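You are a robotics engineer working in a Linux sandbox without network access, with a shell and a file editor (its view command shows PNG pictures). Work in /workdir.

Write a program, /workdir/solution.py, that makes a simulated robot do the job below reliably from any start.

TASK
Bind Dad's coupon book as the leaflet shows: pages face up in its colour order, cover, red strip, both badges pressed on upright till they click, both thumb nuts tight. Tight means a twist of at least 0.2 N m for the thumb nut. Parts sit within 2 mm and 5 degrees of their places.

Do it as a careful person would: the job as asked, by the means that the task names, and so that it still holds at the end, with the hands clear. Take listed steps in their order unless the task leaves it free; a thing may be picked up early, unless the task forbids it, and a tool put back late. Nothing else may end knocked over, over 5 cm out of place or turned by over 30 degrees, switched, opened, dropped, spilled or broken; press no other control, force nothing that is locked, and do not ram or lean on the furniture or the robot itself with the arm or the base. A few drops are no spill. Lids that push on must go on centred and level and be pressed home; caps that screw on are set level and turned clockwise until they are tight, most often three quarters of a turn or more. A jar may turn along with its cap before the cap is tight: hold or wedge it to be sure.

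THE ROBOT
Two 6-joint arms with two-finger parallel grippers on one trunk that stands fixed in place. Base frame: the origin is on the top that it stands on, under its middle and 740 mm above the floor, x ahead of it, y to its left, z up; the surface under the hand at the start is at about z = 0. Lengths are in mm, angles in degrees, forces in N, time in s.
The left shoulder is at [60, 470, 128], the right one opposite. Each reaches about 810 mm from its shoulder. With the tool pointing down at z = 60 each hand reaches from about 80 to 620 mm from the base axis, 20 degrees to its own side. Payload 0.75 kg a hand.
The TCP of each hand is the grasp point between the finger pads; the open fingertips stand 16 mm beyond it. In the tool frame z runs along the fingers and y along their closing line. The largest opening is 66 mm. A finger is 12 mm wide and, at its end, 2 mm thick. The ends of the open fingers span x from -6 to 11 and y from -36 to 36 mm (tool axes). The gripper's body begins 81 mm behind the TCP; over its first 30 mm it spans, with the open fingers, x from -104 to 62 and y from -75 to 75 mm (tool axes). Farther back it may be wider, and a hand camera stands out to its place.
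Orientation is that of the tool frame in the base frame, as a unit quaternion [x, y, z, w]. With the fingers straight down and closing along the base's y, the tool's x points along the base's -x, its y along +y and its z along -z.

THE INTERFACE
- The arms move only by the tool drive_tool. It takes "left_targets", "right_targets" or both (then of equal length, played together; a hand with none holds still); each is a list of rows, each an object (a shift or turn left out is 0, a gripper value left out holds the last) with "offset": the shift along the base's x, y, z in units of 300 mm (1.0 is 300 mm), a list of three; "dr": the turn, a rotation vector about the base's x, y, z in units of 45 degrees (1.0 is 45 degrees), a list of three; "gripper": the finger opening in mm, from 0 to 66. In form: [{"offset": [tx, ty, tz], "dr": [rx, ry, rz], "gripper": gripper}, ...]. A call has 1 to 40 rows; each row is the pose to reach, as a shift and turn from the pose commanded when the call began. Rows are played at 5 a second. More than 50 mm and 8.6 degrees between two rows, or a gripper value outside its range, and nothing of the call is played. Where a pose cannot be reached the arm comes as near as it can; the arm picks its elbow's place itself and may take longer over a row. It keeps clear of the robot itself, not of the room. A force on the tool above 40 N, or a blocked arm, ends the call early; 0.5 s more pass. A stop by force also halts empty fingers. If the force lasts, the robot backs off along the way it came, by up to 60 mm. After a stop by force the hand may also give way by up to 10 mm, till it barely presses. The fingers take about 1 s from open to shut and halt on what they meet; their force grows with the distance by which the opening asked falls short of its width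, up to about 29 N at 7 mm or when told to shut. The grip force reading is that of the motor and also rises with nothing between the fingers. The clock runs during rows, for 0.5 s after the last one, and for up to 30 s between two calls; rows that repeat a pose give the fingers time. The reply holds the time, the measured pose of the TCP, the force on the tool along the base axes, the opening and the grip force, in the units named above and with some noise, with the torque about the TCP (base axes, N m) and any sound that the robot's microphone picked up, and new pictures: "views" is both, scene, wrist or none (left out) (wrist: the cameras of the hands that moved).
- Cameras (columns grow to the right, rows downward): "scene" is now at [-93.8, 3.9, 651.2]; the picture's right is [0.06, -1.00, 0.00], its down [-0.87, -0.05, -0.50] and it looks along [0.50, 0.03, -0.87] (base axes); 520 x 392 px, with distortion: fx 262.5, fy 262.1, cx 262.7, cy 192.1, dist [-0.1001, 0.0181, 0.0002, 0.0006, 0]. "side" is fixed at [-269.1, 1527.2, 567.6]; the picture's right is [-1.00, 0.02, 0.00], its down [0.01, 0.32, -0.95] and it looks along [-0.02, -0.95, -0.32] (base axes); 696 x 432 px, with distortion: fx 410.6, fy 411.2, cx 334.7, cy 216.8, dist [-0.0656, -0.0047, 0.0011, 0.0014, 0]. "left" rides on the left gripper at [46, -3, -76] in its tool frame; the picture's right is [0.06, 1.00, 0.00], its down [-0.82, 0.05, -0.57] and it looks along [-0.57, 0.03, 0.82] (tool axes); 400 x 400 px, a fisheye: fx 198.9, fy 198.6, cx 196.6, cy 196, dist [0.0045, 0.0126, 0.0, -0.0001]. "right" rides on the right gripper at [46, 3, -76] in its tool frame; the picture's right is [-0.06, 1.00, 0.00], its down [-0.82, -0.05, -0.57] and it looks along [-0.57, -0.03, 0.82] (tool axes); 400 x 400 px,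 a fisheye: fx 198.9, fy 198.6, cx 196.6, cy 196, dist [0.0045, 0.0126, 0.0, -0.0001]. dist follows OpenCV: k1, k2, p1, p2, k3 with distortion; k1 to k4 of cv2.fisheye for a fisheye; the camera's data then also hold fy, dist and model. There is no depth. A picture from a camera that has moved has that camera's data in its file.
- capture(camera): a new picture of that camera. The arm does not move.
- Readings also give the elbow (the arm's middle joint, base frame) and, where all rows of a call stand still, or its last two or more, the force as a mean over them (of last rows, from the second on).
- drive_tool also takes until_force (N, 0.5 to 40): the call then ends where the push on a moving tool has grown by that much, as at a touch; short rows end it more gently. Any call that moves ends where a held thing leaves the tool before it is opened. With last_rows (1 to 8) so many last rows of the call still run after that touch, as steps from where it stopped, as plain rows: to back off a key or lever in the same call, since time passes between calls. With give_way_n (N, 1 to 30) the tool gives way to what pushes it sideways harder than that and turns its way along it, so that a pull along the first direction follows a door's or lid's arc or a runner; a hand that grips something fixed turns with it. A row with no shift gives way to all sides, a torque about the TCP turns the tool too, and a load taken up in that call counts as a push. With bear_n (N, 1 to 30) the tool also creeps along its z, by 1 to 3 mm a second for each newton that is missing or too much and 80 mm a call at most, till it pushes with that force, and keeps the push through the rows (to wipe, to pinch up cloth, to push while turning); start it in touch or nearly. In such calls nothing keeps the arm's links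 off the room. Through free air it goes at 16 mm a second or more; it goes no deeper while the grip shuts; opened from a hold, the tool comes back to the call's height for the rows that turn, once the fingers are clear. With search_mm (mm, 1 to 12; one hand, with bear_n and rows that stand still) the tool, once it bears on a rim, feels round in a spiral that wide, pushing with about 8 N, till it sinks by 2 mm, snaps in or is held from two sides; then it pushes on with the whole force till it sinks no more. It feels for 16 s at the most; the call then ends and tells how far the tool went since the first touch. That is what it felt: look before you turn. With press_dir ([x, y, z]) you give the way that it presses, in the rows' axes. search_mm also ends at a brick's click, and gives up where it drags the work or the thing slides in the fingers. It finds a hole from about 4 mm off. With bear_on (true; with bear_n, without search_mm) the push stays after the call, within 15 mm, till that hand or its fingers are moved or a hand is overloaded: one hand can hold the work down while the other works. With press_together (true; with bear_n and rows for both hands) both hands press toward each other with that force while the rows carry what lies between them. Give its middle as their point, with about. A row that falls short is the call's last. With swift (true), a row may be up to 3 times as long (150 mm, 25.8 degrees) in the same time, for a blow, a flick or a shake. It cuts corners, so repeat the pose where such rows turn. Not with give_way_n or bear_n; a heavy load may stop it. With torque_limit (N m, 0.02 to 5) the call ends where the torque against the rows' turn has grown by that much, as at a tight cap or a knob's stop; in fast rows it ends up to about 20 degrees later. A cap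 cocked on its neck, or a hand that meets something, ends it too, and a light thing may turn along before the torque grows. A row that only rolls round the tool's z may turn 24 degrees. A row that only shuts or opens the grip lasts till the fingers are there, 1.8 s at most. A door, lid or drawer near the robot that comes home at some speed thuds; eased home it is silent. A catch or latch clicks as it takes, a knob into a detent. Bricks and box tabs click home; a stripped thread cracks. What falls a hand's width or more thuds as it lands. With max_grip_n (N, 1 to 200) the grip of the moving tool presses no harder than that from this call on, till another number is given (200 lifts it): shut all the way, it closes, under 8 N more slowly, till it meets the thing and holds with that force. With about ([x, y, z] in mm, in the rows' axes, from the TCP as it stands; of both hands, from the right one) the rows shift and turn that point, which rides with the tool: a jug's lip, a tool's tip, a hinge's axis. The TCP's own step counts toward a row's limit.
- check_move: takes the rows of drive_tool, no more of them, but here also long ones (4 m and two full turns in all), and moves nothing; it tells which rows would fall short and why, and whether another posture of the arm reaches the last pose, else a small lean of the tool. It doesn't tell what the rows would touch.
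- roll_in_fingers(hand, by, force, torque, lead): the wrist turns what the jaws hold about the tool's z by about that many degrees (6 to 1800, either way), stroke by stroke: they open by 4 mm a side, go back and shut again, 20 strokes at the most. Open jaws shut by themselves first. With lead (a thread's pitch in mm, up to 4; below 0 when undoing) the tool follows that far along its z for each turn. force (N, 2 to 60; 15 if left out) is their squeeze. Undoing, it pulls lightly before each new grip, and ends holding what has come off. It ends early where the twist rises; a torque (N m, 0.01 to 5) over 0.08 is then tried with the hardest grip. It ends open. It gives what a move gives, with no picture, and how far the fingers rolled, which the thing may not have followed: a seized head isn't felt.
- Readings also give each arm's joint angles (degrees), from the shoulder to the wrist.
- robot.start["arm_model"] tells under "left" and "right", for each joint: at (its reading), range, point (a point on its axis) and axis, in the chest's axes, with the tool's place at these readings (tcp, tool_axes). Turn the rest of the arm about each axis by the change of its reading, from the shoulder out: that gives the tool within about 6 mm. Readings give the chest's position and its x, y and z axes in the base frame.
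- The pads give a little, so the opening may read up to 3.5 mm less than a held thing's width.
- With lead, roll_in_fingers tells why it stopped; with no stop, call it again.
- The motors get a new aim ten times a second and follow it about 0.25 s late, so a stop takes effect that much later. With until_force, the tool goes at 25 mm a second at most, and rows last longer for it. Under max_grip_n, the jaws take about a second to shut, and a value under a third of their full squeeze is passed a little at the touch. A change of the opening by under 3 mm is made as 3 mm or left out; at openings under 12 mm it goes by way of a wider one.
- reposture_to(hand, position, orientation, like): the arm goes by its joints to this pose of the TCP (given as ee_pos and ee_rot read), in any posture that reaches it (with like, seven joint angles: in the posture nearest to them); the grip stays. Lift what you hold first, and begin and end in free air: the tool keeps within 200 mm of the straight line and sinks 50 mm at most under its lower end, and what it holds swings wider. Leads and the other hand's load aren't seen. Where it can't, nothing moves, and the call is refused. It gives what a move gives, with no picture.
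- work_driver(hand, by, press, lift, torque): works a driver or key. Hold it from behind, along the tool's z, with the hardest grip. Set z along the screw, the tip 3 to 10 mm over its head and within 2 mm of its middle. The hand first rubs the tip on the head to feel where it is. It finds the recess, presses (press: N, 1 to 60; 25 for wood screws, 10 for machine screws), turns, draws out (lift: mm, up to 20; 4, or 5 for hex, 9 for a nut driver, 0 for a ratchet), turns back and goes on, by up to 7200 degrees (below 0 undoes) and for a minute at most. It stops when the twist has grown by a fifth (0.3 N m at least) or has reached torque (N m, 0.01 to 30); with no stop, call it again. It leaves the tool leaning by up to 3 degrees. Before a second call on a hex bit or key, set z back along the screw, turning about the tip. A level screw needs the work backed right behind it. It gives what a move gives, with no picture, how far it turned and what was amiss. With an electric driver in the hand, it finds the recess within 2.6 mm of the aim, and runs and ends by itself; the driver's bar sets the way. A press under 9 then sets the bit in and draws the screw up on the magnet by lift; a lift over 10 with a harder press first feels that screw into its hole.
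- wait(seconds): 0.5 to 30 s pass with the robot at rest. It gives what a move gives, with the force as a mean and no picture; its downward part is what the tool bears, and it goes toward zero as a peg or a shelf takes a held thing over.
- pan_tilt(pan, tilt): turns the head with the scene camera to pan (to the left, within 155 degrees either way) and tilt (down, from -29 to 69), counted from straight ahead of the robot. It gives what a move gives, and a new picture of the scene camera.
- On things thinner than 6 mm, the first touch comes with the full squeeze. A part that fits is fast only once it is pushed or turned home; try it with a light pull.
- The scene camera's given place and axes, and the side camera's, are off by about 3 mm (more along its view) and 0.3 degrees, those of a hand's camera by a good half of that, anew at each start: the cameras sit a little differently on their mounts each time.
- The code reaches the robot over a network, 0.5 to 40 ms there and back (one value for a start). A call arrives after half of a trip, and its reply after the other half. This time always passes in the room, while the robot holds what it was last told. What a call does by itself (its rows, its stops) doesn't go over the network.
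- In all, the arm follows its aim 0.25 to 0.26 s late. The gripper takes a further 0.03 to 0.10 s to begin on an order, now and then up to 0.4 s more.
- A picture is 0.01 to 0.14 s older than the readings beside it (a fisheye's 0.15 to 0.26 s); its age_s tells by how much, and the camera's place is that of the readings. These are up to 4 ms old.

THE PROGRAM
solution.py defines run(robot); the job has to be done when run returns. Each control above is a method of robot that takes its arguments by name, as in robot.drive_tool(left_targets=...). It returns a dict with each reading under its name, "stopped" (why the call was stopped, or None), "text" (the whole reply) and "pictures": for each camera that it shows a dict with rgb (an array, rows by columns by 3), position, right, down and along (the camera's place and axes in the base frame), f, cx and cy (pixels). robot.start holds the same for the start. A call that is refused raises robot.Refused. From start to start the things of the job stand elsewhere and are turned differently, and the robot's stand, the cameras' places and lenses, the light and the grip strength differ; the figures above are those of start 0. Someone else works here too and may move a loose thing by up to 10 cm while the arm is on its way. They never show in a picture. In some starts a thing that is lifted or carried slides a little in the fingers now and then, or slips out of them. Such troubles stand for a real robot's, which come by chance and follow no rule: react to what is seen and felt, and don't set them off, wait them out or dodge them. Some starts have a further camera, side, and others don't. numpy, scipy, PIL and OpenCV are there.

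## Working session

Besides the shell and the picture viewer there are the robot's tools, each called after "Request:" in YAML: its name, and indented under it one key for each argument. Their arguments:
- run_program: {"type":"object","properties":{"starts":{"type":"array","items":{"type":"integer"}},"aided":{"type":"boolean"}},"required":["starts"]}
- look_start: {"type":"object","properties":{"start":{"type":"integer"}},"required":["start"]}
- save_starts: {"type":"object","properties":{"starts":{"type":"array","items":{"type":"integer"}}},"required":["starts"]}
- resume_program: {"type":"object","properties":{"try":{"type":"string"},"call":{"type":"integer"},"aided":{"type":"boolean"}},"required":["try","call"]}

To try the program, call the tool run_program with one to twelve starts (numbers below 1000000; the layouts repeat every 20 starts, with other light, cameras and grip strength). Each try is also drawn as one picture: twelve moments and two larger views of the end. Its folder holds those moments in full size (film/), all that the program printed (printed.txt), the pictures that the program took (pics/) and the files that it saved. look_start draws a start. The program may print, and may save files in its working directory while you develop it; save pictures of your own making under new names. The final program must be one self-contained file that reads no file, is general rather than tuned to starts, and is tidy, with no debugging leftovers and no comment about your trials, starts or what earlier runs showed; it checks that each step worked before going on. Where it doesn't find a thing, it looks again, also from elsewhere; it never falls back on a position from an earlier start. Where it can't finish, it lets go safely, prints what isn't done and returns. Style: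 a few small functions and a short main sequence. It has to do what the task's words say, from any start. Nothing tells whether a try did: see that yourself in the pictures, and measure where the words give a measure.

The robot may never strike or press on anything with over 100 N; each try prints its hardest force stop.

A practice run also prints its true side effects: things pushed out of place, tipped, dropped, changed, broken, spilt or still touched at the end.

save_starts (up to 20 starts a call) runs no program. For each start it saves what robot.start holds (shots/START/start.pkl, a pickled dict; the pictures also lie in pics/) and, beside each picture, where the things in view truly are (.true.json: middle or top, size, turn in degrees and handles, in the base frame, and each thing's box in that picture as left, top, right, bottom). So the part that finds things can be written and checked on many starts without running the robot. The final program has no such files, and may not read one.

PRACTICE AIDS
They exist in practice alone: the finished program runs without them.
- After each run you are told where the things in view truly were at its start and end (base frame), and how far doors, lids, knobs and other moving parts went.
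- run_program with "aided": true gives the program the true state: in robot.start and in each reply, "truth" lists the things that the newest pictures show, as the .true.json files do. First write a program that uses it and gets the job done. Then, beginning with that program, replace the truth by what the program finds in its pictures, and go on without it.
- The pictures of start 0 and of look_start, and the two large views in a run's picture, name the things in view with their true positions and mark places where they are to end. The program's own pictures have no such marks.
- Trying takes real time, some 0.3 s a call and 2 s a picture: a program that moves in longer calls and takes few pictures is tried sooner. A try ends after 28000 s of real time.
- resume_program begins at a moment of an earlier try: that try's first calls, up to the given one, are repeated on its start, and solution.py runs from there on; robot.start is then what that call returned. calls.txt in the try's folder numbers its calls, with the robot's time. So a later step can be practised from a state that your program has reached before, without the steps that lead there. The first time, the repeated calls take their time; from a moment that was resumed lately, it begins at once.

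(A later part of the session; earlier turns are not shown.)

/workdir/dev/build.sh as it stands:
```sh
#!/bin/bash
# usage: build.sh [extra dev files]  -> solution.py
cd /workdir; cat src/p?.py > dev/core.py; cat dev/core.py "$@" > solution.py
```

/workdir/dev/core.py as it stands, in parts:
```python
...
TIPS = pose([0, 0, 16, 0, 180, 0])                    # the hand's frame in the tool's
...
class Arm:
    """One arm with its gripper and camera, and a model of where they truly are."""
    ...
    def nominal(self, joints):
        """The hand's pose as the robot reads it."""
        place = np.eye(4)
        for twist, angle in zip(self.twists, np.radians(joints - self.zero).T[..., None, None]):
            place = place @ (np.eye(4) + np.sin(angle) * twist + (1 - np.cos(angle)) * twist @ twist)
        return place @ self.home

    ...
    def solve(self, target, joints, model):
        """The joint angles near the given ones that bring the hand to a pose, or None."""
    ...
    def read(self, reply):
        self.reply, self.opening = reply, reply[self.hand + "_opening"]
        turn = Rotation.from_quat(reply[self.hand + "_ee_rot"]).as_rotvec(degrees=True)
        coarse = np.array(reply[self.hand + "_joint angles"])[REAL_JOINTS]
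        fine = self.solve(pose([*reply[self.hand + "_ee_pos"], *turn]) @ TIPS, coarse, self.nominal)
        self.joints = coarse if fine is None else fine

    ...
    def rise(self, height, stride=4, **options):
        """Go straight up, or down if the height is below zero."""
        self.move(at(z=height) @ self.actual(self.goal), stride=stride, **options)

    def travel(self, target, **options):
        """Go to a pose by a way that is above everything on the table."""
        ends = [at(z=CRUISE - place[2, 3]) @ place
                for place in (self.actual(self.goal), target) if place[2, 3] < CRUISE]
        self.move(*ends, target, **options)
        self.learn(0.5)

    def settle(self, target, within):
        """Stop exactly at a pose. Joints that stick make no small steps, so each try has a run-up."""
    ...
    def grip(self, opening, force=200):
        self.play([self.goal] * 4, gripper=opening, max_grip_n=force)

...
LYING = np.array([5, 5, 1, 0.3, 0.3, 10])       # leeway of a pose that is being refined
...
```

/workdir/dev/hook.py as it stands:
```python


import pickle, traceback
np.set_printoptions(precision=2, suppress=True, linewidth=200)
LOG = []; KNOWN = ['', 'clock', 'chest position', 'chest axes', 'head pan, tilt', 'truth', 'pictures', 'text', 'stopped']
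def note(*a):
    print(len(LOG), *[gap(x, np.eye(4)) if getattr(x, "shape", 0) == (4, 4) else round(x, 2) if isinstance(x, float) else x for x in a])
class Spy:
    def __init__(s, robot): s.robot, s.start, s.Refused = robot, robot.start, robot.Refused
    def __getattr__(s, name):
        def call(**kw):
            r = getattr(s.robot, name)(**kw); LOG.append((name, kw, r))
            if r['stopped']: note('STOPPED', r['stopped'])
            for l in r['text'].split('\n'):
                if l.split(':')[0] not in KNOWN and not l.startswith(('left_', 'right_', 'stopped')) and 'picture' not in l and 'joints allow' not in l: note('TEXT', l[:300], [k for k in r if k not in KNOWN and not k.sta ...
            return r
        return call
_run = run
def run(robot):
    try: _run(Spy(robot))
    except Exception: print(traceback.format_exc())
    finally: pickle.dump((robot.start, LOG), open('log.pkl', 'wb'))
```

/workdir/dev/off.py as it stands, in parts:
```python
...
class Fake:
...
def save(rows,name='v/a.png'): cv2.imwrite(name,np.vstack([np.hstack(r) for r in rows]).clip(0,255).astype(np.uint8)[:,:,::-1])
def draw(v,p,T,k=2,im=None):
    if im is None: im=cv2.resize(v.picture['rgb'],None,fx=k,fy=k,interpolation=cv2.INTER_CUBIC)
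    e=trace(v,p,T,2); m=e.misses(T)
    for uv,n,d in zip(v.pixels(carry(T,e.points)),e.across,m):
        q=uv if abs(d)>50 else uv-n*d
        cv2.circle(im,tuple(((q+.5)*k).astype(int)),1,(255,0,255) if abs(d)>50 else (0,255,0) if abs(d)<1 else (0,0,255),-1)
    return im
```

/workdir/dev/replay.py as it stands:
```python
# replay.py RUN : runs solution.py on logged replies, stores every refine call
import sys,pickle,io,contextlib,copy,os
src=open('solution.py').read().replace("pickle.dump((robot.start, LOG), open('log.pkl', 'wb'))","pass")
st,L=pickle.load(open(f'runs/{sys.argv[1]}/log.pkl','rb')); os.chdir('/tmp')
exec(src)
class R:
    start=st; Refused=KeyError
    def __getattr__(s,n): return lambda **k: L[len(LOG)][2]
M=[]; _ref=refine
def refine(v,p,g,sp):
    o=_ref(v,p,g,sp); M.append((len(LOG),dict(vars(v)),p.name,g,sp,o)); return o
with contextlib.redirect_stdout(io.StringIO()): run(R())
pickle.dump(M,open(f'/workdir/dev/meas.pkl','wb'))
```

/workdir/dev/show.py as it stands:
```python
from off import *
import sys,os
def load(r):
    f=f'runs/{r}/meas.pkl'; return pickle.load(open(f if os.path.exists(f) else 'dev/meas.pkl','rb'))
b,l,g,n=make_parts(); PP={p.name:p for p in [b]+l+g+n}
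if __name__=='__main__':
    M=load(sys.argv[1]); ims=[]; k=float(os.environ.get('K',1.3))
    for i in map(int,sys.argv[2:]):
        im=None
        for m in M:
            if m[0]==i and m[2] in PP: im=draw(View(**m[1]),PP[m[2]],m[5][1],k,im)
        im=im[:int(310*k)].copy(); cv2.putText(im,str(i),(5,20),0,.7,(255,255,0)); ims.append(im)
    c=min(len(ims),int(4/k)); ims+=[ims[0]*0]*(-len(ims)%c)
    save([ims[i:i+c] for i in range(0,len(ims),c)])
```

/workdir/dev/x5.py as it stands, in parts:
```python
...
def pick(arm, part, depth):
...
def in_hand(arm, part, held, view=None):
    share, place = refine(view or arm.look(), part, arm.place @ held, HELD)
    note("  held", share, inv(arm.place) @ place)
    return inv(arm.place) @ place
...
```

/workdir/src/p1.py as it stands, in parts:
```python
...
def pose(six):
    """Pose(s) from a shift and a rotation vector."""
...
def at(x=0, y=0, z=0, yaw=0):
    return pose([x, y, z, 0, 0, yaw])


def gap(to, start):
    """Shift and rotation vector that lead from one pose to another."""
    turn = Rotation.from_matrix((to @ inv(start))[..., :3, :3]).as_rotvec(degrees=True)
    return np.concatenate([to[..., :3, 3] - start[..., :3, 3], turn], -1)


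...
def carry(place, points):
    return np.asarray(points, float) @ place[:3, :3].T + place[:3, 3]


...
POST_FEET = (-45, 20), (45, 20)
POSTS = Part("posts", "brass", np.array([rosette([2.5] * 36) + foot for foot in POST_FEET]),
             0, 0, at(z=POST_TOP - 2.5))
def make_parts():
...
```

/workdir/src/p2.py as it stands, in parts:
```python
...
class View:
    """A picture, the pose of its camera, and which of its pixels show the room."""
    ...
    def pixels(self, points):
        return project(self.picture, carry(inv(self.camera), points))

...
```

```bash
cd /workdir && for s in 1 3; do grep -E "=====|posts|PROBE|down|STOP|TEXT|cal " runs/013_start$s/printed.txt | sed -E 's/ +/ /g' | awk '/posts/{print $1,$2,$3,$4,$5,$6,$7,$10,$11,$12,$13,$14,$17,$18;next} /down/{print $1,$2,$3,$4,$5,$6,$7;next}{print substr($0,1,60)}' | head -75; done
```

```text
17 cal left 23 1108 0.97 [-0.74 4.14 0.67 -0.06 0.22 0.08 -0
32 cal right 25 1171 0.98 [-1.24 1.24 -0.93 -0.11 -0.35 -0.0
50 posts 0.95 [ 236.17 5.03 0.57 -179.41] [-0.78 -0.36 0. -0.  
53 posts 0.97 [241.81 5.34 1.02 0. [-0.13 0.27 -0. 0. 0.  
53 ===== red page 137.1
66 posts 0.81 [ 241.33 5.32 1.02 -179.56] [-0.09 0.38 -0. 0. ] 
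74 PROBE [ 0.09 0.67 -8.14 0.12 -0.48 0.27]
75 down 31.69 [0.47 0.12 3.09 0.06
76 down 25.82 [ 0.65 -1.89 11.64
81 posts 0.87 [ 241.03 5.07 0.94 -179.55] [-0.5 0.32 -0. 0.  
81 ===== orange page 194.7
96 posts 0.78 [ 241.38 4.99 0.94 -179.31] [-0.15 0.56 0. -0.  
101 PROBE [ 0.42 -0.64 -7.18 1.14 1.88 -0.02]
102 down 23.91 [-0.27 0.35 -0.06 1.57
103 down 13.95 [-0.38 0.42 0.18 1.57
104 down 5.19 [-0.28 0.9 0.58 1.57
109 posts 0.97 [242.57 2.43 1.16 0. [ 0.3 -0.58 -0. 0.  
112 posts 0.95 [237.83 2.29 0.85 0. [ 0.33 -0.88 -0. 0.  
112 ===== yellow page 259.7
126 posts 0.87 [236.76 2.81 0.85 0. [-0.33 0.48 -0. 0. 0.  
136 PROBE [ 0.12 -0.82 -8.29 -0.23 -0.13 0.13]
137 down 24.13 [ 0.63 -0.12 0.55
138 down 15.92 [ 0.42 -0.64 0.53
139 down 6.9 [ 0.29 -1.23 0.33
144 posts 0.73 [236.92 1.85 1.17 -0. [ 0.41 0.39 -0. 0.  
147 posts 0.47 [243.26 -0.27 1.28 -0. [ 1.86 -1.62 0. -0.  
147 ===== green page 333.9
160 posts 0.51 [241.83 -0.2 1.28 -0. [ 0.33 -1.29 -0. 0.  
168 PROBE [-0.19 -1.34 -1.32 -0.9 -0.14 -0.03]
170 STOPPED stopped in row 5 (left hand): the held thing lef
171 posts 0.0 [241.92 0.26 1.28 0. [0. 0. 0. 0. 0.  
184 PROBE [ 0.72 0.05 -8.28 0.11 -3.64 0.6 ]
185 down 6.76 [ 0.85 0.28 4.78
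186 down 4.96 [ 0.88 -0.02 9.6
191 posts 0.63 [ 244.12 -26.31 0.8 -173.78] [ 0.13 -0.55 0. 0.48] 
194 posts 0.51 [ 239.59 -26.38 0.74 -173.34] [ 0.25 -0.43 0. 0.41] 
194 ===== blue page 436.3
207 posts 0.43 [ 239.15 -26.27 0.74 -173.86] [-0.02 0.16 0. 0. ] 
213 PROBE [ 0.67 0.55 -7.23 -0.43 -0.34 -0.01]
214 down 19.37 [ 0.56 -0.31 2.05
215 down 11.56 [ 0.94 0.45 10.08
220 posts 0.65 [ 240.69 -26.81 0.82 -174.86] [ 1.03 -0.92 0. -1. ]
223 posts 0.65 [ 245.31 -27.56 1.02 -175.93] [ 1.16 -1.2 0. -1.46] 
223 ===== white page 493.4
17 cal left 22 1167 0.94 [-1.06 -1.25 3.89 -0.46 0.03 0.06 -
32 cal right 24 1153 0.95 [ 5.5 -0.01 0.5 -0.11 -0.45 0.3 -0
51 posts 0.86 [235.86 16.08 0.65 -0. [ 0.75 -0.11 0. -0.  
51 ===== red page 126.4
65 posts 0.89 [ 235.95 16.32 0.65 -179.87] [ 0.86 -0.13 0. 0.2 ]
75 PROBE [ 0.09 0.89 -9.41 0.23 -0.13 -0.09]
76 down 25.52 [ 0.43 0.8 2.6
77 down 20.42 [ 0.49 -3.63 12.
82 posts 0.89 [234.72 17.5 1.41 -0. [-0.75 -0.23 0. -0. -0.  
82 ===== orange page 192.3
96 posts 1.0 [236.34 17.74 1.41 -0. [ 0.91 -0.32 0. -0.  
105 PROBE [ 0.43 0.37 -7.76 -0.66 0.11 0.21]
106 down 24.18 [ 0.36 0.27 1.81
107 down 16.59 [ 0.6 -0.79 10.71
112 posts 0.87 [236.44 17.42 0.85 -0. [ 0.5 0.81 0. -0.  
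115 posts 0.79 [ 236.15 20.09 0.32 -179.59] [ 0.29 0.59 -0. -0.01] 
115 ===== yellow page 264.4
130 posts 0.78 [ 235.2 20.69 0.32 -179.68] [-0.61 0.61 -0. 0.  
136 PROBE [ 0.34 0.07 -6.92 -0.77 -0.18 -0.12]
137 down 20.86 [ 0.66 -1.01 1.85
138 down 12.65 [ 0.59 -1.2 0.38
139 down 2.18 [ 0.61 -1.17 1.25
144 posts 0.65 [ 233.08 19.4 0.33 -179.29] [-1.49 -0.33 0. -0.  
147 posts 0.66 [ 235.56 16.28 1.27 -179.21] [ 0.75 -0.42 0. 0.82] 
147 ===== green page 329.3
161 posts 0.75 [ 235.2 16.41 1.27 -178.41] [ 0.13 -0.53 -0. 1.35] 
168 PROBE [ 3.01 -0.86 -12.3 -1.38 3.14 -1.79]
169 down 18.0 [ 0.88 0.38 -0.97
170 down 8.51 [ 1.02 -0.3 -0.85
175 posts 0.97 [ 236.26 21.65 0.53 -178.61] [ 1.27 0.72 0. -0.31] 
178 posts 0.79 [ 236.52 24.58 0.07 -177.84] [ 1.57 0.65 0. 0.11] 
178 ===== blue page 398.8
191 posts 0.78 [ 236.18 25.15 0.07 -177.78] [ 1.13 0.56 0. 0.64] 
202 PROBE [-0.14 -0.06 -0.83 0.58 0.11 0.1 ]
205 posts 0.89 [ 233.77 25.12 0.07 -178.13] [ 1.06 0.01 0. 0.88] 
212 PROBE [-0.49 -1.27 -7.37 0.27 -0.12 -0.16]
213 down 18.81 [-0. -1.88 2.11 -0.17
214 down 11.24 [ 0.64 -0.56 3.19
215 down 3.32 [ 0.47 -0.21 3.73
220 posts 0.78 [ 233.64 21.55 0.24 -178.2 ] [ 0.56 -0.36 -0. 0.01]
223 posts 0.76 [ 234.18 19.86 1.35 -178.88] [ 1.17 0.62 -0. -0.12] 
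223 ===== white page 492.0
237 posts 0.86 [ 234.01 19.21 1.35 -178.76] [ 0.29 -0.28 0. -0.01] 
246 PROBE [ 0.01 -0.17 -8.44 0.05 0.1 -0.13]
247 down 11.83 [-0.09 0.65 0.45 0.04
248 down 3.64 [-0.38 0.71 0.69 0.04
253 posts 0.95 [234.71 17.02 1.05 0. [ 0.23 -0.61 -0. 0.  
256 posts 1.0 [ 235.14 19.35 0.27 -179.45] [ 0.56 -0.92 -0. -0.11] 
256 ===== cover 566.6
269 posts 0.97 [ 234.89 20.47 0.27 -179.39] [ 0.31 1.11 0. -0.06] 
277 PROBE [ 0.45 0.78 -1.77 -0.78 -0.1 0.19]
280 posts 0.97 [ 233.86 20.54 0.27 -179.35] [ 0.26 0.08 0. 0.1 ]
289 PROBE [-0.11 0.08 -6.83 -0.06 0.4 0.1 ]
290 down 10.19 [-0.05 -0.46 0.34 -0.08
295 posts 0.84 [ 234.28 20.44 -0.68 -179.14] [ 0.73 0.22 -0. -0.07] 
295 ===== strip 642.4
309 posts 0.53 [ 234.04 20.92 -0.68 -178.88] [ 0.86 0.47 0. 0.05] 
316 PROBE [-0.03 0.89 -0.13 -0.05 -1.09 0.1 ]
319 posts 0.7 [ 234.31 21.34 -0.67 -178.67] [ 1.11 0.44 0. 0.42] 
327 PROBE [ 0.06 -0.62 -7.3 0.09 -2.99 -0.2 ]
328 down 9.4 [ 0.42 0.1 3.
329 down 2.57 [ 0.42 0.2 5.27
330 down 2.27 [ 0.57 0.45 7.51
335 posts 0.78 [ 234.97 21.84 2.45 -179.15] [-0.59 -0. -0. 0.  
```

```bash
cd /workdir && sed -i "s#/workdir/dev/meas.pkl#/workdir/runs/{sys.argv[1]}/meas.pkl#" dev/replay.py && sed -i "s/PP={p.name:p for p in \[b\]+l+g+n}/PP={p.name:p for p in [b,POSTS]+l+g+n}/" dev/show.py && (python3 dev/replay.py 013_start1 & python3 dev/replay.py 013_start3; wait) && cat > dev/t14.py <<'E'
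from show import *
rows=[]
for r in sys.argv[1:]:
  ims=[]
  for i,v,n,g,sp,(sh,T) in load(r):
    if n=='posts':
        v=View(**v); k=4; im=draw(v,POSTS,T,k); o=[]
        for f in POST_FEET:
            c=(v.pixels(carry(T,[[*f,0]]))[0]*k).astype(int); o.append(cv2.copyMakeBorder(im,60,60,60,60,0)[c[1]:c[1]+120,c[0]:c[0]+120])
        o=np.vstack(o); cv2.putText(o,str(i),(2,14),0,.5,(255,255,255)); ims.append(o)
  ims+=[ims[0]*0]*(-len(ims)%13); rows+=[ims[i:i+13] for i in range(0,len(ims),13)]
save(rows)
E
python3 dev/t14.py 013_start1 013_start3
```

```text
(no output)
```

View /workdir/v/a.png

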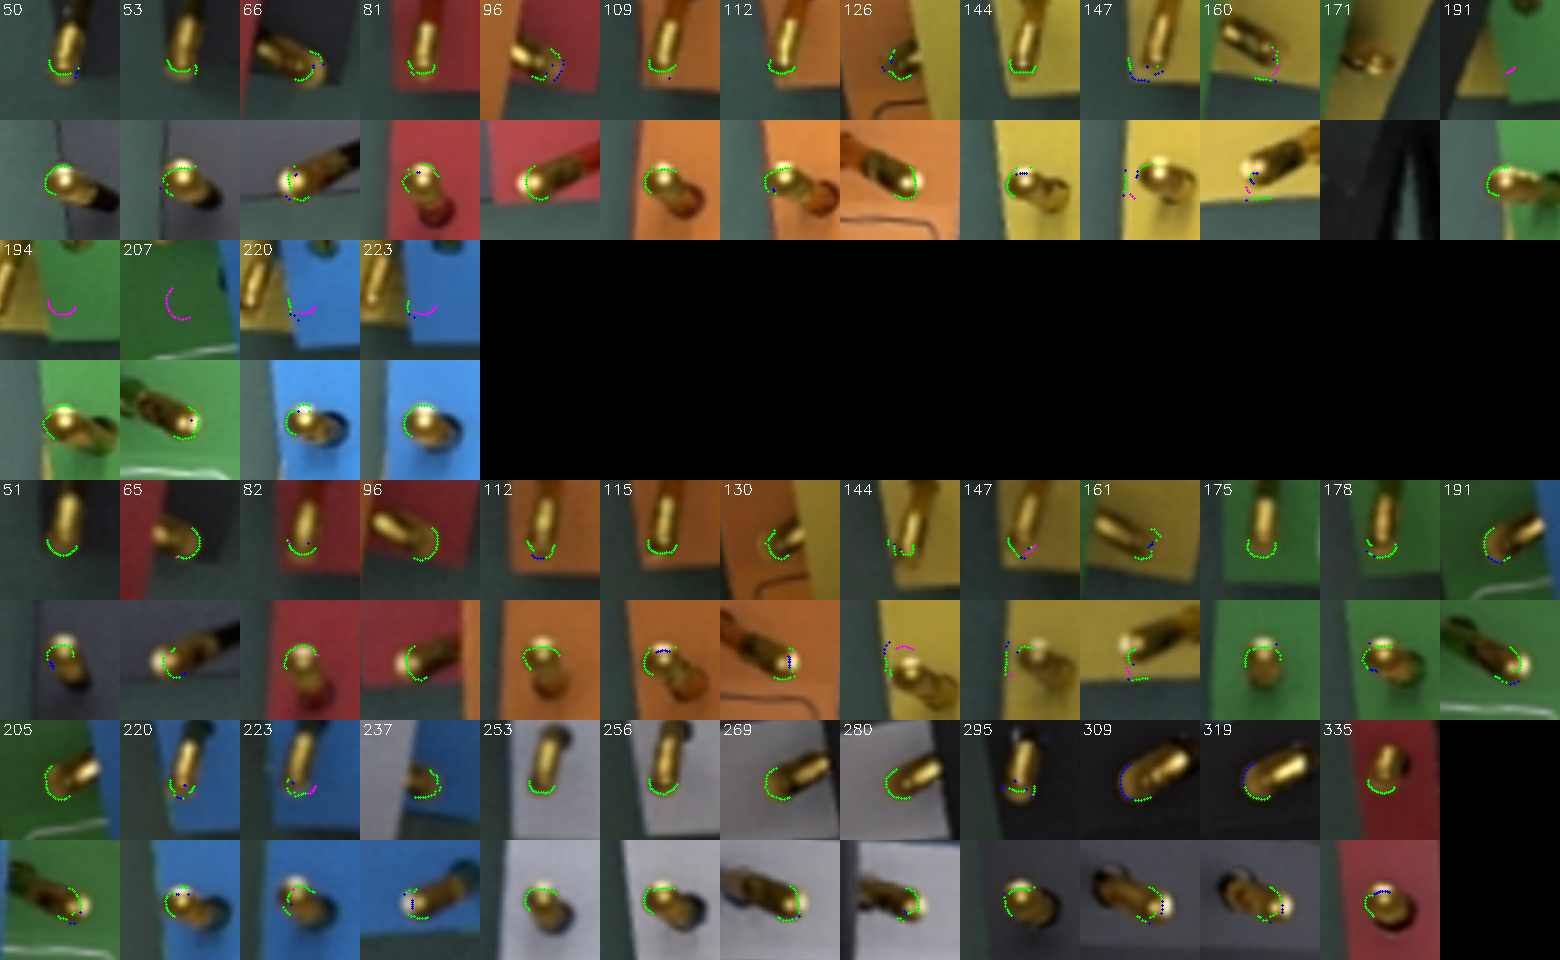

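```bash
cd /workdir && cat > dev/t15.py <<'E'
from show import *
import re
for r in sys.argv[1:]:
    last=None
    for l in open(f'runs/{r}/printed.txt'):
        if '=====' in l: print(l.strip()); last=None
        if ' held ' in l and '[' in l:
            v=np.array(l.split('[')[1].strip(' ]\n').split(),float); v[5]=(v[5]+90)%180-90
            if last is None or abs(v-last).max()>1.3: print('   ',l.split('[')[0],v)
            last=v
    M=[m for m in load(r) if m[2]!='posts']
    for a,b in zip(M,M[1:]):
        if a[2]==b[2] and list(a[4])==[5,2,3,2,6,2] and list(b[4])==[5,5,3,3,3,10]: print('release',a[2],gap(b[5][1],a[5][1]))
E
python3 dev/t15.py 013_start1 013_start3
```

```text
    44   held 0.96  [ 0.33  0.38  5.61 -0.19  0.25 -0.01]
53 ===== red page 137.1
    64   held 0.95  [ 0.23  0.2   7.47  0.63 -0.79  0.08]
    66   held 0.97  [ 0.39  0.05  1.76  0.22  2.37 -0.09]
81 ===== orange page 194.7
    94   held 0.95  [ 0.56  0.07  7.37 -0.09  0.02 -0.04]
112 ===== yellow page 259.7
    124   held 0.93  [ 1.22  0.07  6.53 -0.51  0.57 -0.02]
    126   held 0.96  [ 1.47  0.24  3.11 -1.47 -0.02  0.04]
147 ===== green page 333.9
    158   held 0.95  [ 1.12  0.27  5.01  0.52 -0.34  0.09]
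    171   held 0.1  [14.51  5.64 12.67  2.04 27.18 -4.83]
    184   held 0.03  [14.66  5.74 12.53  2.46 30.79 -4.12]
    187   held 0.07  [14.19  6.54 11.9   2.89 33.09 -3.77]
194 ===== blue page 436.3
    205   held 0.96  [ 0.54  0.25  2.78  0.11 -1.13  0.1 ]
    216   held 0.95  [ 0.46  0.19  3.52  1.87  2.61 -0.08]
223 ===== white page 493.4
    234   held 0.95  [ 1.55 -0.    7.06  0.78 -0.21  0.2 ]
release back board [ -17.89   65.85  -27.29   -2.24   -1.21 -178.98]
release red page [ -0.54   1.42 -25.59   1.04   0.01  -0.09]
release orange page [ 1.03 -2.55 -5.97 -1.42 -1.56 -1.71]
release yellow page [-0.03 -0.04 -0.66 -0.13  0.95  0.22]
release green page [  0.95 -25.07 -20.51   0.16   5.73   5.43]
release blue page [-0.29  0.23 -5.03  1.   -0.88  0.01]
    45   held 0.96  [-1.26  0.16  5.46  0.01 -0.42 -0.09]
51 ===== red page 126.4
    63   held 0.95  [ 1.24  0.27  6.28  0.45 -0.61  0.1 ]
82 ===== orange page 192.3
    94   held 0.95  [ 0.72  0.21  6.49 -0.12 -0.35 -0.21]
115 ===== yellow page 264.4
    128   held 0.9  [ 1.89  0.14  7.76  0.24  0.47 -0.06]
147 ===== green page 329.3
    159   held 0.94  [ 0.77  0.3   5.95 -0.08 -0.8   0.3 ]
    168   held 0.78  [-1.57  1.68  2.18  1.3  -3.65 -1.11]
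178 ===== blue page 398.8
    189   held 0.96  [ 0.16 -0.04  3.11  0.28  0.74 -0.27]
    216   held 0.91  [ 0.11 -0.    3.45  4.66  0.82 -0.26]
223 ===== white page 492.0
    235   held 0.95  [ 0.9  -0.03  6.14  0.2  -0.38 -0.01]
256 ===== cover 566.6
    267   held 0.95  [-0.46  0.03  6.62 -0.68  1.1  -0.18]
    277   held 0.98  [-0.3   0.19  6.66  0.16  2.31 -0.23]
295 ===== strip 642.4
    307   held 1.0  [ 0.79  0.03  5.11 -0.22 -0.   -0.2 ]
    327   held 1.0  [ 0.81 -0.    5.78  0.31  4.43 -0.39]
    331   held 1.0  [ 1.04  0.03  6.62  0.47  2.2  -0.23]
release back board [  -7.08  -15.06  -28.87    1.99    0.72 -164.07]
release red page [ -0.31   1.64 -15.05   0.94  -0.98   0.02]
release orange page [ -1.37  -0.31 -21.97   1.59  -0.04   0.35]
release yellow page [-0.86  0.19 -6.95  0.85  0.58  0.39]
release green page [-4.08  6.2  -1.72  0.66 -3.89  1.78]
release blue page [-0.66 -2.97 -2.    0.21 -1.39 -0.3 ]
release white page [ 0.73 -2.2  -5.19  0.03 -0.22 -0.84]
release cover [-0.26  0.16 -6.21 -0.21 -0.13  0.19]
release strip [ 0.39 -0.12 -1.47  0.03  0.01  0.49]
```

```bash
cd /workdir && cat > dev/state.py <<'E'
# state.py RUN -> prints code that restores the calibrated state
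import sys,pickle,numpy as np
e,m,p=pickle.load(open(f'runs/{sys.argv[1]}/state.pkl','rb'))
L=lambda a: np.round(a,5).tolist()
print(f'''
def restore(robot):
    arms = Arm(robot, "left"), Arm(robot, "right")
    board, leaves, badges, nuts = make_parts()
    for a, e, m in zip(arms, {L(e)}, {L(m)}): a.errors, a.mount = np.array(e), np.array(m)
    for q, p in zip([board] + leaves + badges + nuts, {L(p)}): q.place = np.array(p)
    return arms, board, leaves, badges, nuts
def quiet():
    global note
    say = note; note = lambda *a: None if 'settle' in str(a[0]) else say(*a)
def tr(arm, *names): return [(t['centre'], t['yaw'], t['tilt'], t['foot_top_z']) for t in arm.reply.get('truth', []) if any(n in t['name'] for n in names)]
''')
E
python3 dev/state.py 013_start3 > dev/st.py
cat > dev/x6.py <<'E'
def run(robot):
    arms, board, leaves, badges, nuts = restore(robot); quiet(); arm = arms[0]
    g = Arm.grip
    for leaf, depth, force in ((0, 12, 200), (1, 12, 15), (3, 6, 15), (5, 12, 200), (1, 6, 200), (0, 6, 15)):
        leaf = leaves[leaf]; note('=====', leaf.name, depth, force)
        Arm.grip = lambda s, o: g(s, o, force)
        held = pick(arm, leaf, depth); P = arm.place
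        for i in range(2):
            arm.travel(at(250, 60, 110, -90)); held = in_hand(arm, leaf, held)
            arm.travel(P); held = in_hand(arm, leaf, held)
        arm.settle(at(z=8) @ leaf.place @ inv(held), 2); arm.rise(-8); arm.grip(66); arm.rise(30)
E
dev/build.sh dev/x5.py dev/st.py dev/x6.py dev/hook.py
```

```text
(no output)
```

Request:
resume_program:
  try: "013_start3"
  call: 33

```text
start 3: the program ran to its end; ended at 85 s after 0 calls; force stops 0; side effects: none; picture: runs/014_start3/film.png
truly, at the start (base frame, mm): book back board middle [239.0, 31.0, 23.0], turned -15.0 degrees; coupon page middle [342.0, 377.0, 20.0], turned -93.0 degrees; coupon page middle [372.0, 236.0, 20.0], turned -3.0 degrees; coupon page middle [437.0, -319.0, 20.0], turned -89.0 degrees; coupon page middle [253.0, 381.0, 20.0], turned -93.0 degrees; coupon page middle [257.0, -323.0, 20.0], turned -89.0 degrees; coupon page middle [432.0, 372.0, 20.0], turned -93.0 degrees; book front board middle [347.0, -315.0, 22.0], turned -89.0 degrees; spine strip middle [345.0, -208.0, 21.0], turned 1.0 degrees; star badge middle [236.0, 243.0, 11.0], turned -93.0 degrees; thumb nut middle [188.0, -311.0, 7.0], turned -114.0 degrees; heart badge middle [444.0, -155.0, 11.0], turned -89.0 degrees; thumb nut middle [339.0, -157.0, 13.0], turned -89.0 degrees; page tray middle [340.0, 333.0, 9.0], turned -93.0 degrees; cover tray middle [346.0, -270.0, 9.0], turned -89.0 degrees; coupon book leaflet middle [620.0, 4.0, 133.0], turned -87.0 degrees
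truly, at the end (base frame, mm): book back board middle [239.0, 31.0, 23.0], turned -15.0 degrees; coupon page middle [342.0, 377.0, 20.0], turned -93.0 degrees; coupon page middle [372.0, 236.0, 20.0], turned -3.0 degrees; coupon page middle [437.0, -319.0, 20.0], turned -89.0 degrees; coupon page middle [253.0, 381.0, 20.0], turned -93.0 degrees; coupon page middle [257.0, -323.0, 20.0], turned -89.0 degrees; coupon page middle [432.0, 372.0, 20.0], turned -93.0 degrees; book front board middle [347.0, -315.0, 22.0], turned -89.0 degrees; spine strip middle [345.0, -208.0, 21.0], turned 1.0 degrees; star badge middle [236.0, 243.0, 11.0], turned -93.0 degrees; thumb nut middle [188.0, -311.0, 7.0], turned -114.0 degrees; heart badge middle [444.0, -155.0, 11.0], turned -89.0 degrees; thumb nut middle [339.0, -157.0, 13.0], turned -89.0 degrees; page tray middle [340.0, 333.0, 9.0], turned -93.0 degrees; cover tray middle [346.0, -270.0, 9.0], turned -89.0 degrees; red t-shirt middle [629.0, 410.0, 35.0], its own corners (two of the hem, then the upper outer ends) [[548.0, 415.0, 2.0], [624.0, 433.0, 1.0], [645.0, 312.0, 1.0], [568.0, 483.0, 3.0]], the middle of its top edge [721.0, 357.0, 2.0], 17% lying open
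Traceback (most recent call last):
  File "solution.py", line 637, in run
    try: _run(Spy(robot))
         ~~~~^^^^^^^^^^^^
  File "solution.py", line 608, in run
    arms, board, leaves, badges, nuts = restore(robot); quiet(); arm = arms[0]
                                        ~~~~~~~^^^^^^^
  File "solution.py", line 597, in restore
    arms = Arm(robot, "left"), Arm(robot, "right")
           ~~~^^^^^^^^^^^^^^^
  File "solution.py", line 318, in __init__
    self.mount = inv(self.place) @ camera_of(robot.start["pictures"][hand])
                                             ~~~~~~~~~~~~~~~~~~~~~~~^^^^^^
KeyError: 'left'
```

```bash
cd /workdir && grep -E "====|held|STOP|gripped" runs/014_start3/printed.txt | sed -E 's/ +/ /g'
```

```text
(no output)
```

```bash
cd /workdir && sed -i 's/^    arms = Arm(robot, "left"), Arm(robot, "right")/    for h in ("left", "right"): robot.start["pictures"].setdefault(h, dict(right=[1,0,0], down=[0,1,0], along=[0,0,1], position=[0,0,0]))\n&/' dev/state.py && python3 dev/state.py 013_start3 > dev/st.py && dev/build.sh dev/x5.py dev/st.py dev/x6.py dev/hook.py; python3 - <<'E'
import pickle
a=pickle.load(open('/workdir/runs/014_start3/log.pkl','rb'))[0]; b=pickle.load(open('/workdir/runs/013_start3/log.pkl','rb'))[0]
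print(a['arm_model']==b['arm_model'])
E
```

```text
True
```

Request:
resume_program:
  try: "013_start3"
  call: 33

```text
start 3: the program ran to its end; ended at 380 s after 147 calls; force stops 0; side effects: none; picture: runs/015_start3/film.png
truly, at the start (base frame, mm): book back board middle [239.0, 31.0, 23.0], turned -15.0 degrees; coupon page middle [342.0, 377.0, 20.0], turned -93.0 degrees; coupon page middle [372.0, 236.0, 20.0], turned -3.0 degrees; coupon page middle [437.0, -319.0, 20.0], turned -89.0 degrees; coupon page middle [253.0, 381.0, 20.0], turned -93.0 degrees; coupon page middle [257.0, -323.0, 20.0], turned -89.0 degrees; coupon page middle [432.0, 372.0, 20.0], turned -93.0 degrees; book front board middle [347.0, -315.0, 22.0], turned -89.0 degrees; spine strip middle [345.0, -208.0, 21.0], turned 1.0 degrees; star badge middle [236.0, 243.0, 11.0], turned -93.0 degrees; thumb nut middle [188.0, -311.0, 7.0], turned -114.0 degrees; heart badge middle [444.0, -155.0, 11.0], turned -89.0 degrees; thumb nut middle [339.0, -157.0, 13.0], turned -89.0 degrees; page tray middle [340.0, 333.0, 9.0], turned -93.0 degrees; cover tray middle [346.0, -270.0, 9.0], turned -89.0 degrees; coupon book leaflet middle [620.0, 4.0, 133.0], turned -87.0 degrees
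truly, at the end (base frame, mm): book back board middle [239.0, 31.0, 23.0], turned -15.0 degrees; coupon page middle [341.0, 377.0, 20.0], turned -93.0 degrees; coupon page middle [373.0, 235.0, 20.0], turned 0.0 degrees; coupon page middle [437.0, -319.0, 20.0], turned -89.0 degrees; coupon page middle [251.0, 381.0, 20.0], turned -93.0 degrees; coupon page middle [257.0, -323.0, 20.0], turned -89.0 degrees; coupon page middle [432.0, 373.0, 20.0], turned -92.0 degrees; book front board middle [347.0, -315.0, 22.0], turned -89.0 degrees; spine strip middle [345.0, -208.0, 21.0], turned 1.0 degrees; star badge middle [237.0, 242.0, 11.0], turned -93.0 degrees; thumb nut middle [188.0, -311.0, 7.0], turned -114.0 degrees; heart badge middle [444.0, -155.0, 11.0], turned -89.0 degrees; thumb nut middle [339.0, -157.0, 13.0], turned -89.0 degrees; page tray middle [341.0, 332.0, 9.0], turned -93.0 degrees; red t-shirt middle [629.0, 410.0, 35.0], its own corners (two of the hem, then the upper outer ends) [[548.0, 415.0, 2.0], [624.0, 433.0, 1.0], [645.0, 312.0, 1.0], [568.0, 483.0, 3.0]], the middle of its top edge [721.0, 357.0, 2.0], 17% lying open; cover tray middle [346.0, -270.0, 9.0], turned -89.0 degrees
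  held 0.97 [-1.2   0.1  12.85 -0.31  0.01  0.07]
40   held 0.95 [-1.07  0.18 12.58 -0.52 -0.27  0.03]
42   held 0.91 [-1.22  0.04 12.8  -0.13 -0.02 -0.  ]
44   held 0.95 [-1.1   0.11 12.5  -0.2  -0.26  0.01]
49 ===== green page 6 15
51  see green page 0.77 0.97 [251.04 384.91  21.52  -0.    -0.01  86.86] [ 1.04  0.91  0.52  0.   -0.01 -0.14]
53  see green page 0.8 0.97 [250.64 385.28  21.62   0.04  -0.05  86.99] [-0.4   0.37  0.62  0.05 -0.01  0.12]
59  gripped 57.1 15.4 [ 0.72  0.25  5.46 -0.15 -0.02  0.37]
61   held 0.96 [ 0.93  0.42  4.98 -0.24 -0.74  0.28]
63   held 0.96 [ 1.26  0.13  5.54  0.04 -0.08  0.32]
65   held 0.95 [ 0.94  0.39  4.95 -0.06 -0.67  0.31]
67   held 0.95 [ 1.24  0.13  5.51  0.08 -0.08  0.35]
69   held 0.94 [ 0.9   0.35  4.96 -0.13 -0.74  0.25]
74 ===== white page 12 200
76  see white page 0.85 0.96 [430.24 375.79  21.67   0.04  -0.1   87.01] [ 2.24 -0.21  0.67  0.09 -0.04  0.01]
78  see white page 0.85 0.96 [430.21 375.99  21.53   0.07  -0.08  87.05] [-0.03  0.2   0.53  0.1  -0.01  0.04]
83  gripped 55.6 33.4 [-0.12  0.28 11.85  0.13  0.04  0.13]
85   held 0.96 [ 0.28 -0.06 12.36  0.12 -0.34 -0.06]
87   held 0.96 [ 0.28  0.06 12.54  0.2  -0.18  0.01]
89   held 0.96 [ 0.31 -0.06 12.41  0.18 -0.33 -0.07]
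91   held 0.96 [ 0.28  0.09 12.54  0.06 -0.22  0.02]
93   held 0.96 [ 0.32 -0.04 12.45  0.15 -0.36 -0.1 ]
98 ===== orange page 6 200
100  see orange page 0.9 0.97 [362.11 233.57  21.51  -0.02  -0.1   -0.74] [-0.56 -1.3   0.51 -0.02 -0.1   2.32]
102  see orange page 0.92 0.97 [362.22 233.45  21.44   0.02  -0.04  -0.63] [ 0.12 -0.11  0.44  0.02 -0.04  0.11]
107  gripped 56.7 33.3 [ 0.93 -2.44  7.21 -0.47  0.03  0.39]
109   held 0.96 [ 0.4   0.17  8.06 -0.4  -0.48 -0.06]
111   held 0.94 [ 0.31  0.17  8.4  -0.61 -0.    0.02]
113   held 0.96 [ 0.39  0.23  8.05 -0.6  -0.51 -0.04]
115   held 0.95 [ 0.31  0.17  8.46 -0.73  0.01 -0.01]
117   held 0.96 [ 0.38  0.24  8.01 -0.76 -0.44 -0.05]
123 ===== red page 6 15
125  see red page 0.81 0.97 [339.73 380.8   21.52  -0.     0.01 -93.07] [-0.37 -0.32  0.52  0.01  0.01  0.05]
127  see red page 0.83 0.97 [339.86 380.59  21.47  -0.04  -0.03 -93.09] [ 0.13 -0.21  0.47 -0.04  0.01 -0.02]
132  gripped 57.1 15.7 [-0.4  -0.07  5.1   0.47  0.41  0.09]
134   held 0.95 [ 0.38  0.59  6.33 -0.58 -0.72  0.19]
136   held 0.96 [0.63 0.17 6.42 0.35 0.31 0.13]
138   held 0.96 [ 0.38  0.3   5.83  0.62 -0.3   0.07]
140   held 0.96 [0.65 0.17 6.45 0.55 0.38 0.13]
142   held 0.94 [ 0.35  0.34  5.83  0.53 -0.33  0.08]
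```

```bash
cd /workdir && grep -E "====|held|STOP|gripped" runs/015_start3/printed.txt | sed -E 's/ +/ /g' | head -30
```

```text
0 ===== red page 12 200
10 gripped 55.6 33.4 [ 0.02 1.37 11.59 0.01 -0.14 0.02]
12 held 0.95 [ 0.81 0.29 11.85 0.04 -0.63 0.22]
14 held 0.96 [ 0.91 0.05 12.27 0.25 -0.24 0.19]
16 held 0.93 [ 0.83 0.25 11.91 0.17 -0.63 0.18]
18 held 0.97 [ 0.92 0.05 12.29 0.3 -0.27 0.19]
20 held 0.94 [ 0.8 0.27 11.89 0.22 -0.71 0.14]
25 ===== orange page 12 15
34 gripped 55.6 13.3 [-1.01 -0.14 12.37 -0.47 0.16 0.24]
36 held 0.95 [-1.09 0.2 12.59 -0.63 -0.31 0.04]
38 held 0.97 [-1.2 0.1 12.85 -0.31 0.01 0.07]
40 held 0.95 [-1.07 0.18 12.58 -0.52 -0.27 0.03]
42 held 0.91 [-1.22 0.04 12.8 -0.13 -0.02 -0. ]
44 held 0.95 [-1.1 0.11 12.5 -0.2 -0.26 0.01]
49 ===== green page 6 15
59 gripped 57.1 15.4 [ 0.72 0.25 5.46 -0.15 -0.02 0.37]
61 held 0.96 [ 0.93 0.42 4.98 -0.24 -0.74 0.28]
63 held 0.96 [ 1.26 0.13 5.54 0.04 -0.08 0.32]
65 held 0.95 [ 0.94 0.39 4.95 -0.06 -0.67 0.31]
67 held 0.95 [ 1.24 0.13 5.51 0.08 -0.08 0.35]
69 held 0.94 [ 0.9 0.35 4.96 -0.13 -0.74 0.25]
74 ===== white page 12 200
83 gripped 55.6 33.4 [-0.12 0.28 11.85 0.13 0.04 0.13]
85 held 0.96 [ 0.28 -0.06 12.36 0.12 -0.34 -0.06]
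87 held 0.96 [ 0.28 0.06 12.54 0.2 -0.18 0.01]
89 held 0.96 [ 0.31 -0.06 12.41 0.18 -0.33 -0.07]
91 held 0.96 [ 0.28 0.09 12.54 0.06 -0.22 0.02]
93 held 0.96 [ 0.32 -0.04 12.45 0.15 -0.36 -0.1 ]
98 ===== orange page 6 200
107 gripped 56.7 33.3 [ 0.93 -2.44 7.21 -0.47 0.03 0.39]
```

```bash
cd /workdir && python3 - <<'E'
import pickle
st,L=pickle.load(open('runs/015_start3/log.pkl','rb'))
for i in (8,9,10,11,21,22,23,32,33,34,35,45,46,47,48): print(i+1,L[i][2]['left_opening'],L[i][2]['left_grasp_force'],L[i][2]['left_ee_pos'],L[i][2]['left_ft_force'])
st,L=pickle.load(open('runs/013_start1/log.pkl','rb'))
for i in (61,62,63,64,65,66,166,167,168,169,170): print(i+1,L[i][2]['clock'],L[i][2]['left_opening'],L[i][2]['left_grasp_force'],L[i][2]['left_ee_pos'],L[i][2]['left_ft_force'])
E
cat runs/013_start1/calls.txt | sed -n 168,171p | cut -c1-200; ls runs/013_start1; python3 dev/show.py 013_start3 161 168 175 295 327 335
```

```text
9 65.9 0.0 [341.4, 383.8, 23.1] [1.4, -1.2, 5.1]
10 55.6 33.4 [341.7, 383.9, 22.8] [-2.5, 1.0, 3.7]
11 55.6 33.0 [341.9, 384.2, 54.6] [0.2, 0.1, -7.3]
12 55.6 32.6 [341.9, 384.2, 54.6] [0.1, 0.0, -8.1]
22 55.6 33.1 [342.4, 384.5, 33.5] [1.2, -0.4, 5.0]
23 55.6 33.1 [342.2, 384.2, 25.4] [1.6, -0.6, 5.5]
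24 65.7 0.0 [342.4, 384.4, 25.2] [3.6, -1.0, 3.8]
33 65.5 0.0 [366.9, 236.7, 21.8] [1.1, -0.6, 7.8]
34 55.6 13.3 [366.5, 235.7, 21.9] [-2.1, 0.3, 4.5]
35 55.6 13.4 [368.1, 237.8, 52.3] [0.8, -0.1, -6.9]
36 55.6 13.6 [368.1, 237.8, 52.5] [0.9, 0.0, -7.7]
46 55.4 13.0 [365.8, 235.3, 29.3] [1.2, -1.5, 4.1]
47 55.4 13.1 [364.5, 237.1, 22.2] [-0.7, -0.3, 4.8]
48 65.1 0.0 [365.9, 239.2, 22.5] [-0.6, 1.5, 9.0]
49 65.5 0.0 [368.7, 236.6, 53.3] [0.0, -1.0, -7.2]
62 153.9 56.8 32.5 [336.2, 338.9, 29.5] [4.8, -1.8, 8.2]
63 155.9 56.8 32.9 [337.4, 338.2, 61.3] [-1.0, 0.1, -7.1]
64 156.6 56.8 32.0 [337.4, 338.2, 61.3] [-0.4, -0.9, -8.3]
65 161.8 56.8 32.5 [243.7, -45.7, 71.5] [-1.1, 3.0, 2.9]
66 162.5 56.8 32.3 [243.9, -46.2, 71.5] [2.0, -4.2, 3.5]
67 166.2 56.8 33.4 [243.6, 1.0, 73.1] [7.7, -18.4, -0.9]
167 375.9 56.8 32.9 [243.2, -4.7, 59.7] [2.7, -7.7, 14.9]
168 376.6 56.8 32.8 [243.3, -4.6, 59.6] [2.3, -7.8, 13.8]
169 378.1 56.8 32.6 [245.0, -5.0, 69.4] [3.8, -11.0, -2.0]
170 380.1 0.0 23.1 [242.8, -13.3, 98.8] [3.4, -7.5, 1.0]
171 380.8 0.0 22.4 [243.0, -13.8, 98.8] [3.5, -10.3, 2.1]
168 376.6 s drive_tool
169 378.1 s drive_tool
170 380.1 s drive_tool
171 380.8 s drive_tool
calls.txt
film
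film.png
log.pkl
meas.pkl
pics
printed.txt
solution.py
state.pkl
```

View /workdir/v/a.png

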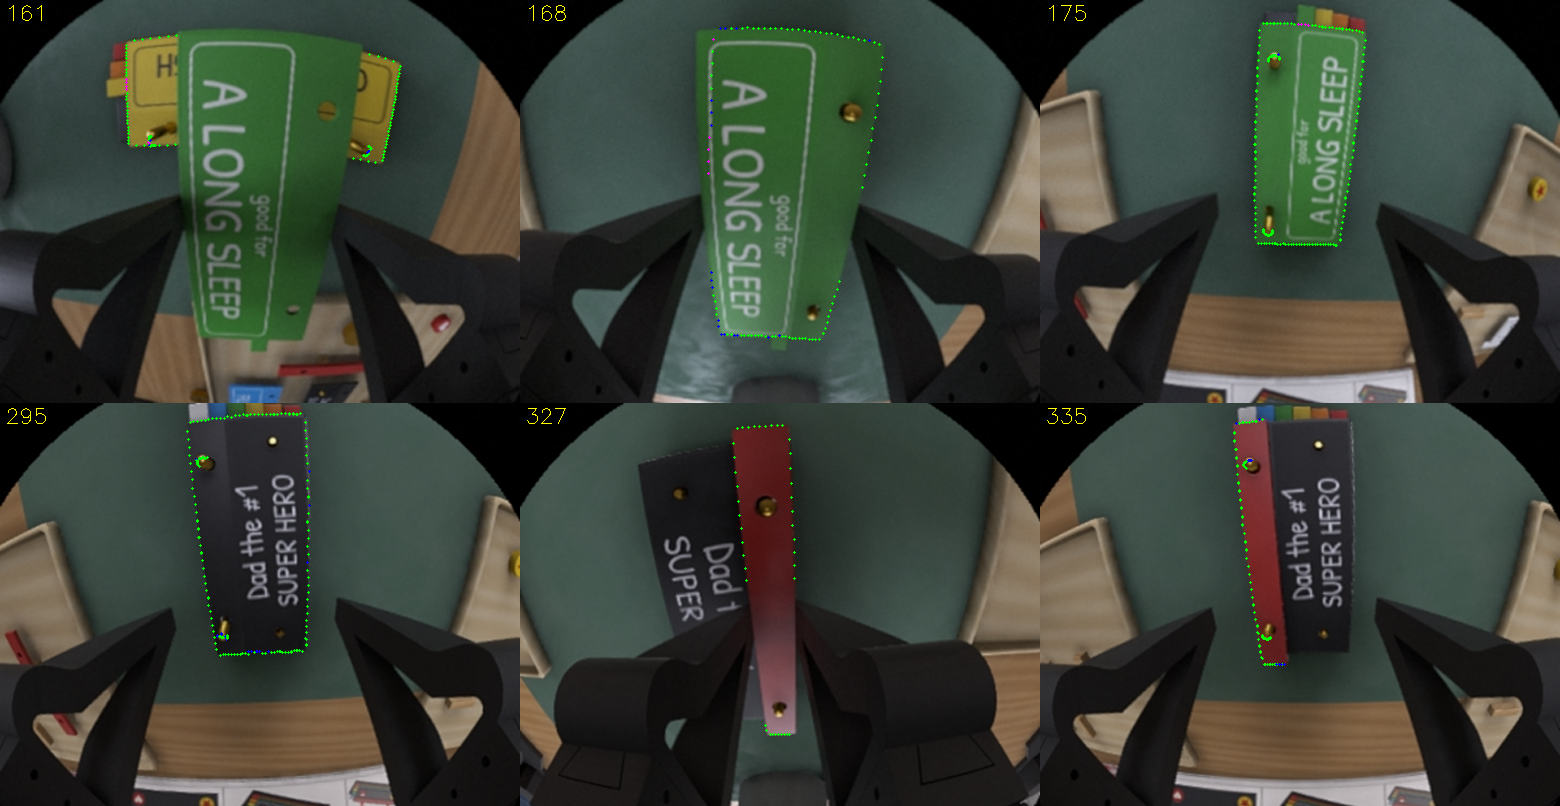

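```bash
cd /workdir && cat > dev/t16.py <<'E'
from off import *
for r in ('013_start1','013_start3'):
  st,L=pickle.load(open(f'runs/{r}/log.pkl','rb'))
  for h in ('left','right'):
    A=Arm(Fake(st),h); C=A.nominal(A.joints)@inv(TIPS); X=[];Y=[]
    for n,kw,rep in L:
        if h+'_targets' not in kw: continue
        if rep['stopped']: break
        row=kw[h+'_targets'][-1]; C=C.copy(); C[:3,3]+=np.array(row['offset'])*300; C[:3,:3]=pose([0,0,0,*np.array(row['dr'])*45])[:3,:3]@C[:3,:3]
        A.read(rep); qc=A.solve(C@TIPS,A.joints,A.nominal)
        P=A.nominal(A.joints+np.eye(7,6,-1)/1e3)@inv(TIPS); J=gap(P[1:],P[0])*1e3*[.0573,.0573,.0573,1,1,1]
        X.append(np.radians(A.joints-qc)); Y.append(J@np.r_[rep[h+'_ft_force'],rep[h+'_torque']])
    X=np.array(X);Y=np.array(Y)
    print(r,h,np.array([np.polyfit(X[:,j],Y[:,j],1)[0] for j in range(6)]),np.array([np.corrcoef(X[:,j],Y[:,j])[0,1] for j in range(6)]),np.percentile(abs(Y),80,axis=0))
E
python3 dev/t16.py
```

```text
013_start1 left [  2.89  28.91  58.7    1.4  -20.26  -0.25] [ 0.09  0.23  0.51  0.12 -0.37 -0.1 ] [0.31 2.34 3.16 0.18 1.58 0.04]
013_start1 right [-0.1  68.41 18.82  2.67 -6.72 -0.27] [-0.    0.59  0.17  0.26 -0.13 -0.08] [0.28 1.86 2.09 0.19 1.14 0.05]
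013_start3 left [ 2.57 50.63 44.41  5.49 -4.39 -0.72] [ 0.07  0.38  0.45  0.41 -0.11 -0.2 ] [0.31 2.37 1.91 0.2  0.66 0.05]
013_start3 right [ 0.99 47.29 28.38  0.19 -5.46  0.44] [ 0.03  0.35  0.3   0.01 -0.13  0.15] [0.36 2.51 2.74 0.2  0.96 0.05]
```

```bash
cd /workdir && cat > dev/t15.py <<'E'
from show import *
for r in sys.argv[1:]:
    M=[m for m in load(r) if m[2]!='posts']; top=None
    for m in M:
        if list(m[4])==list(LYING) and norm(m[5][1][:2,3]-(235,0))<50: top=m
        if m[4][2]==.3 and top: print(m[0],m[2],round(m[5][0],2),gap(m[5][1],top[5][1])); top=None
E
python3 dev/t15.py 013_start1 013_start3; grep "cal " runs/013_start?/printed.txt | sed -E 's/ +/ /g'
```

```text
66 back board 0.96 [-0.53 -0.13 -0.28 -0.01 -0.05  0.04]
96 red page 0.95 [ 0.   -0.32  0.06 -0.    0.03  0.12]
126 orange page 0.96 [-0.41 -0.84  0.15 -0.02 -0.01 -0.11]
160 yellow page 0.96 [ 0.1  -0.24 -0.12 -0.05 -0.01  0.09]
207 green page 0.85 [-0.15 -0.48  0.03 -0.01  0.05 -0.01]
65 back board 0.95 [-0.02  0.29 -0.09 -0.03  0.01 -0.21]
96 red page 0.93 [-0.03  0.34 -0.17 -0.05  0.05  0.13]
130 orange page 0.95 [-0.05  0.6  -0.05 -0.02 -0.04 -0.13]
161 yellow page 0.95 [ 0.27  0.25 -0.26 -0.04  0.04  0.27]
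191 green page 0.9 [ 0.1   0.69  0.18 -0.09  0.01 -0.47]
237 blue page 0.95 [ 0.73  0.29 -0.33 -0.09  0.05  0.02]
269 white page 0.9 [-0.02 -0.92 -0.1   0.03 -0.06  0.01]
309 cover 1.0 [-0.39  0.26  0.17 -0.05 -0.03  0.14]
runs/013_start1/printed.txt:17 cal left 23 1108 0.97 [-0.74 4.14 0.67 -0.06 0.22 0.08 -0.14 -0.54 0.42 0.5 -0.77 -2.82 -0.01 0.15 -0.04 0. -0.05 0. -1.74 0.31 -1.9 -0.18 0.05 0.09]
runs/013_start1/printed.txt:32 cal right 25 1171 0.98 [-1.24 1.24 -0.93 -0.11 -0.35 -0.05 0.36 0.01 -0.13 0.95 -0.73 1.78 0.01 -0.01 -0.06 0.01 0.02 0. 0.94 -1.34 -1.78 -0.24 -0.06 -0.04]
runs/013_start3/printed.txt:17 cal left 22 1167 0.94 [-1.06 -1.25 3.89 -0.46 0.03 0.06 -0.2 0.01 -0.3 1.14 0.84 -4. -0.03 0.16 -0.01 -0.02 0.02 -0. -2.28 0.87 -1.48 -0.15 -0.06 0.03]
runs/013_start3/printed.txt:32 cal right 24 1153 0.95 [ 5.5 -0.01 0.5 -0.11 -0.45 0.3 -0.48 -0.16 0.41 1.64 1.88 -0.14 0.03 -0.02 0.02 0.03 0.07 0.01 0.06 0.45 0.96 -0.06 0.03 0.02]
```

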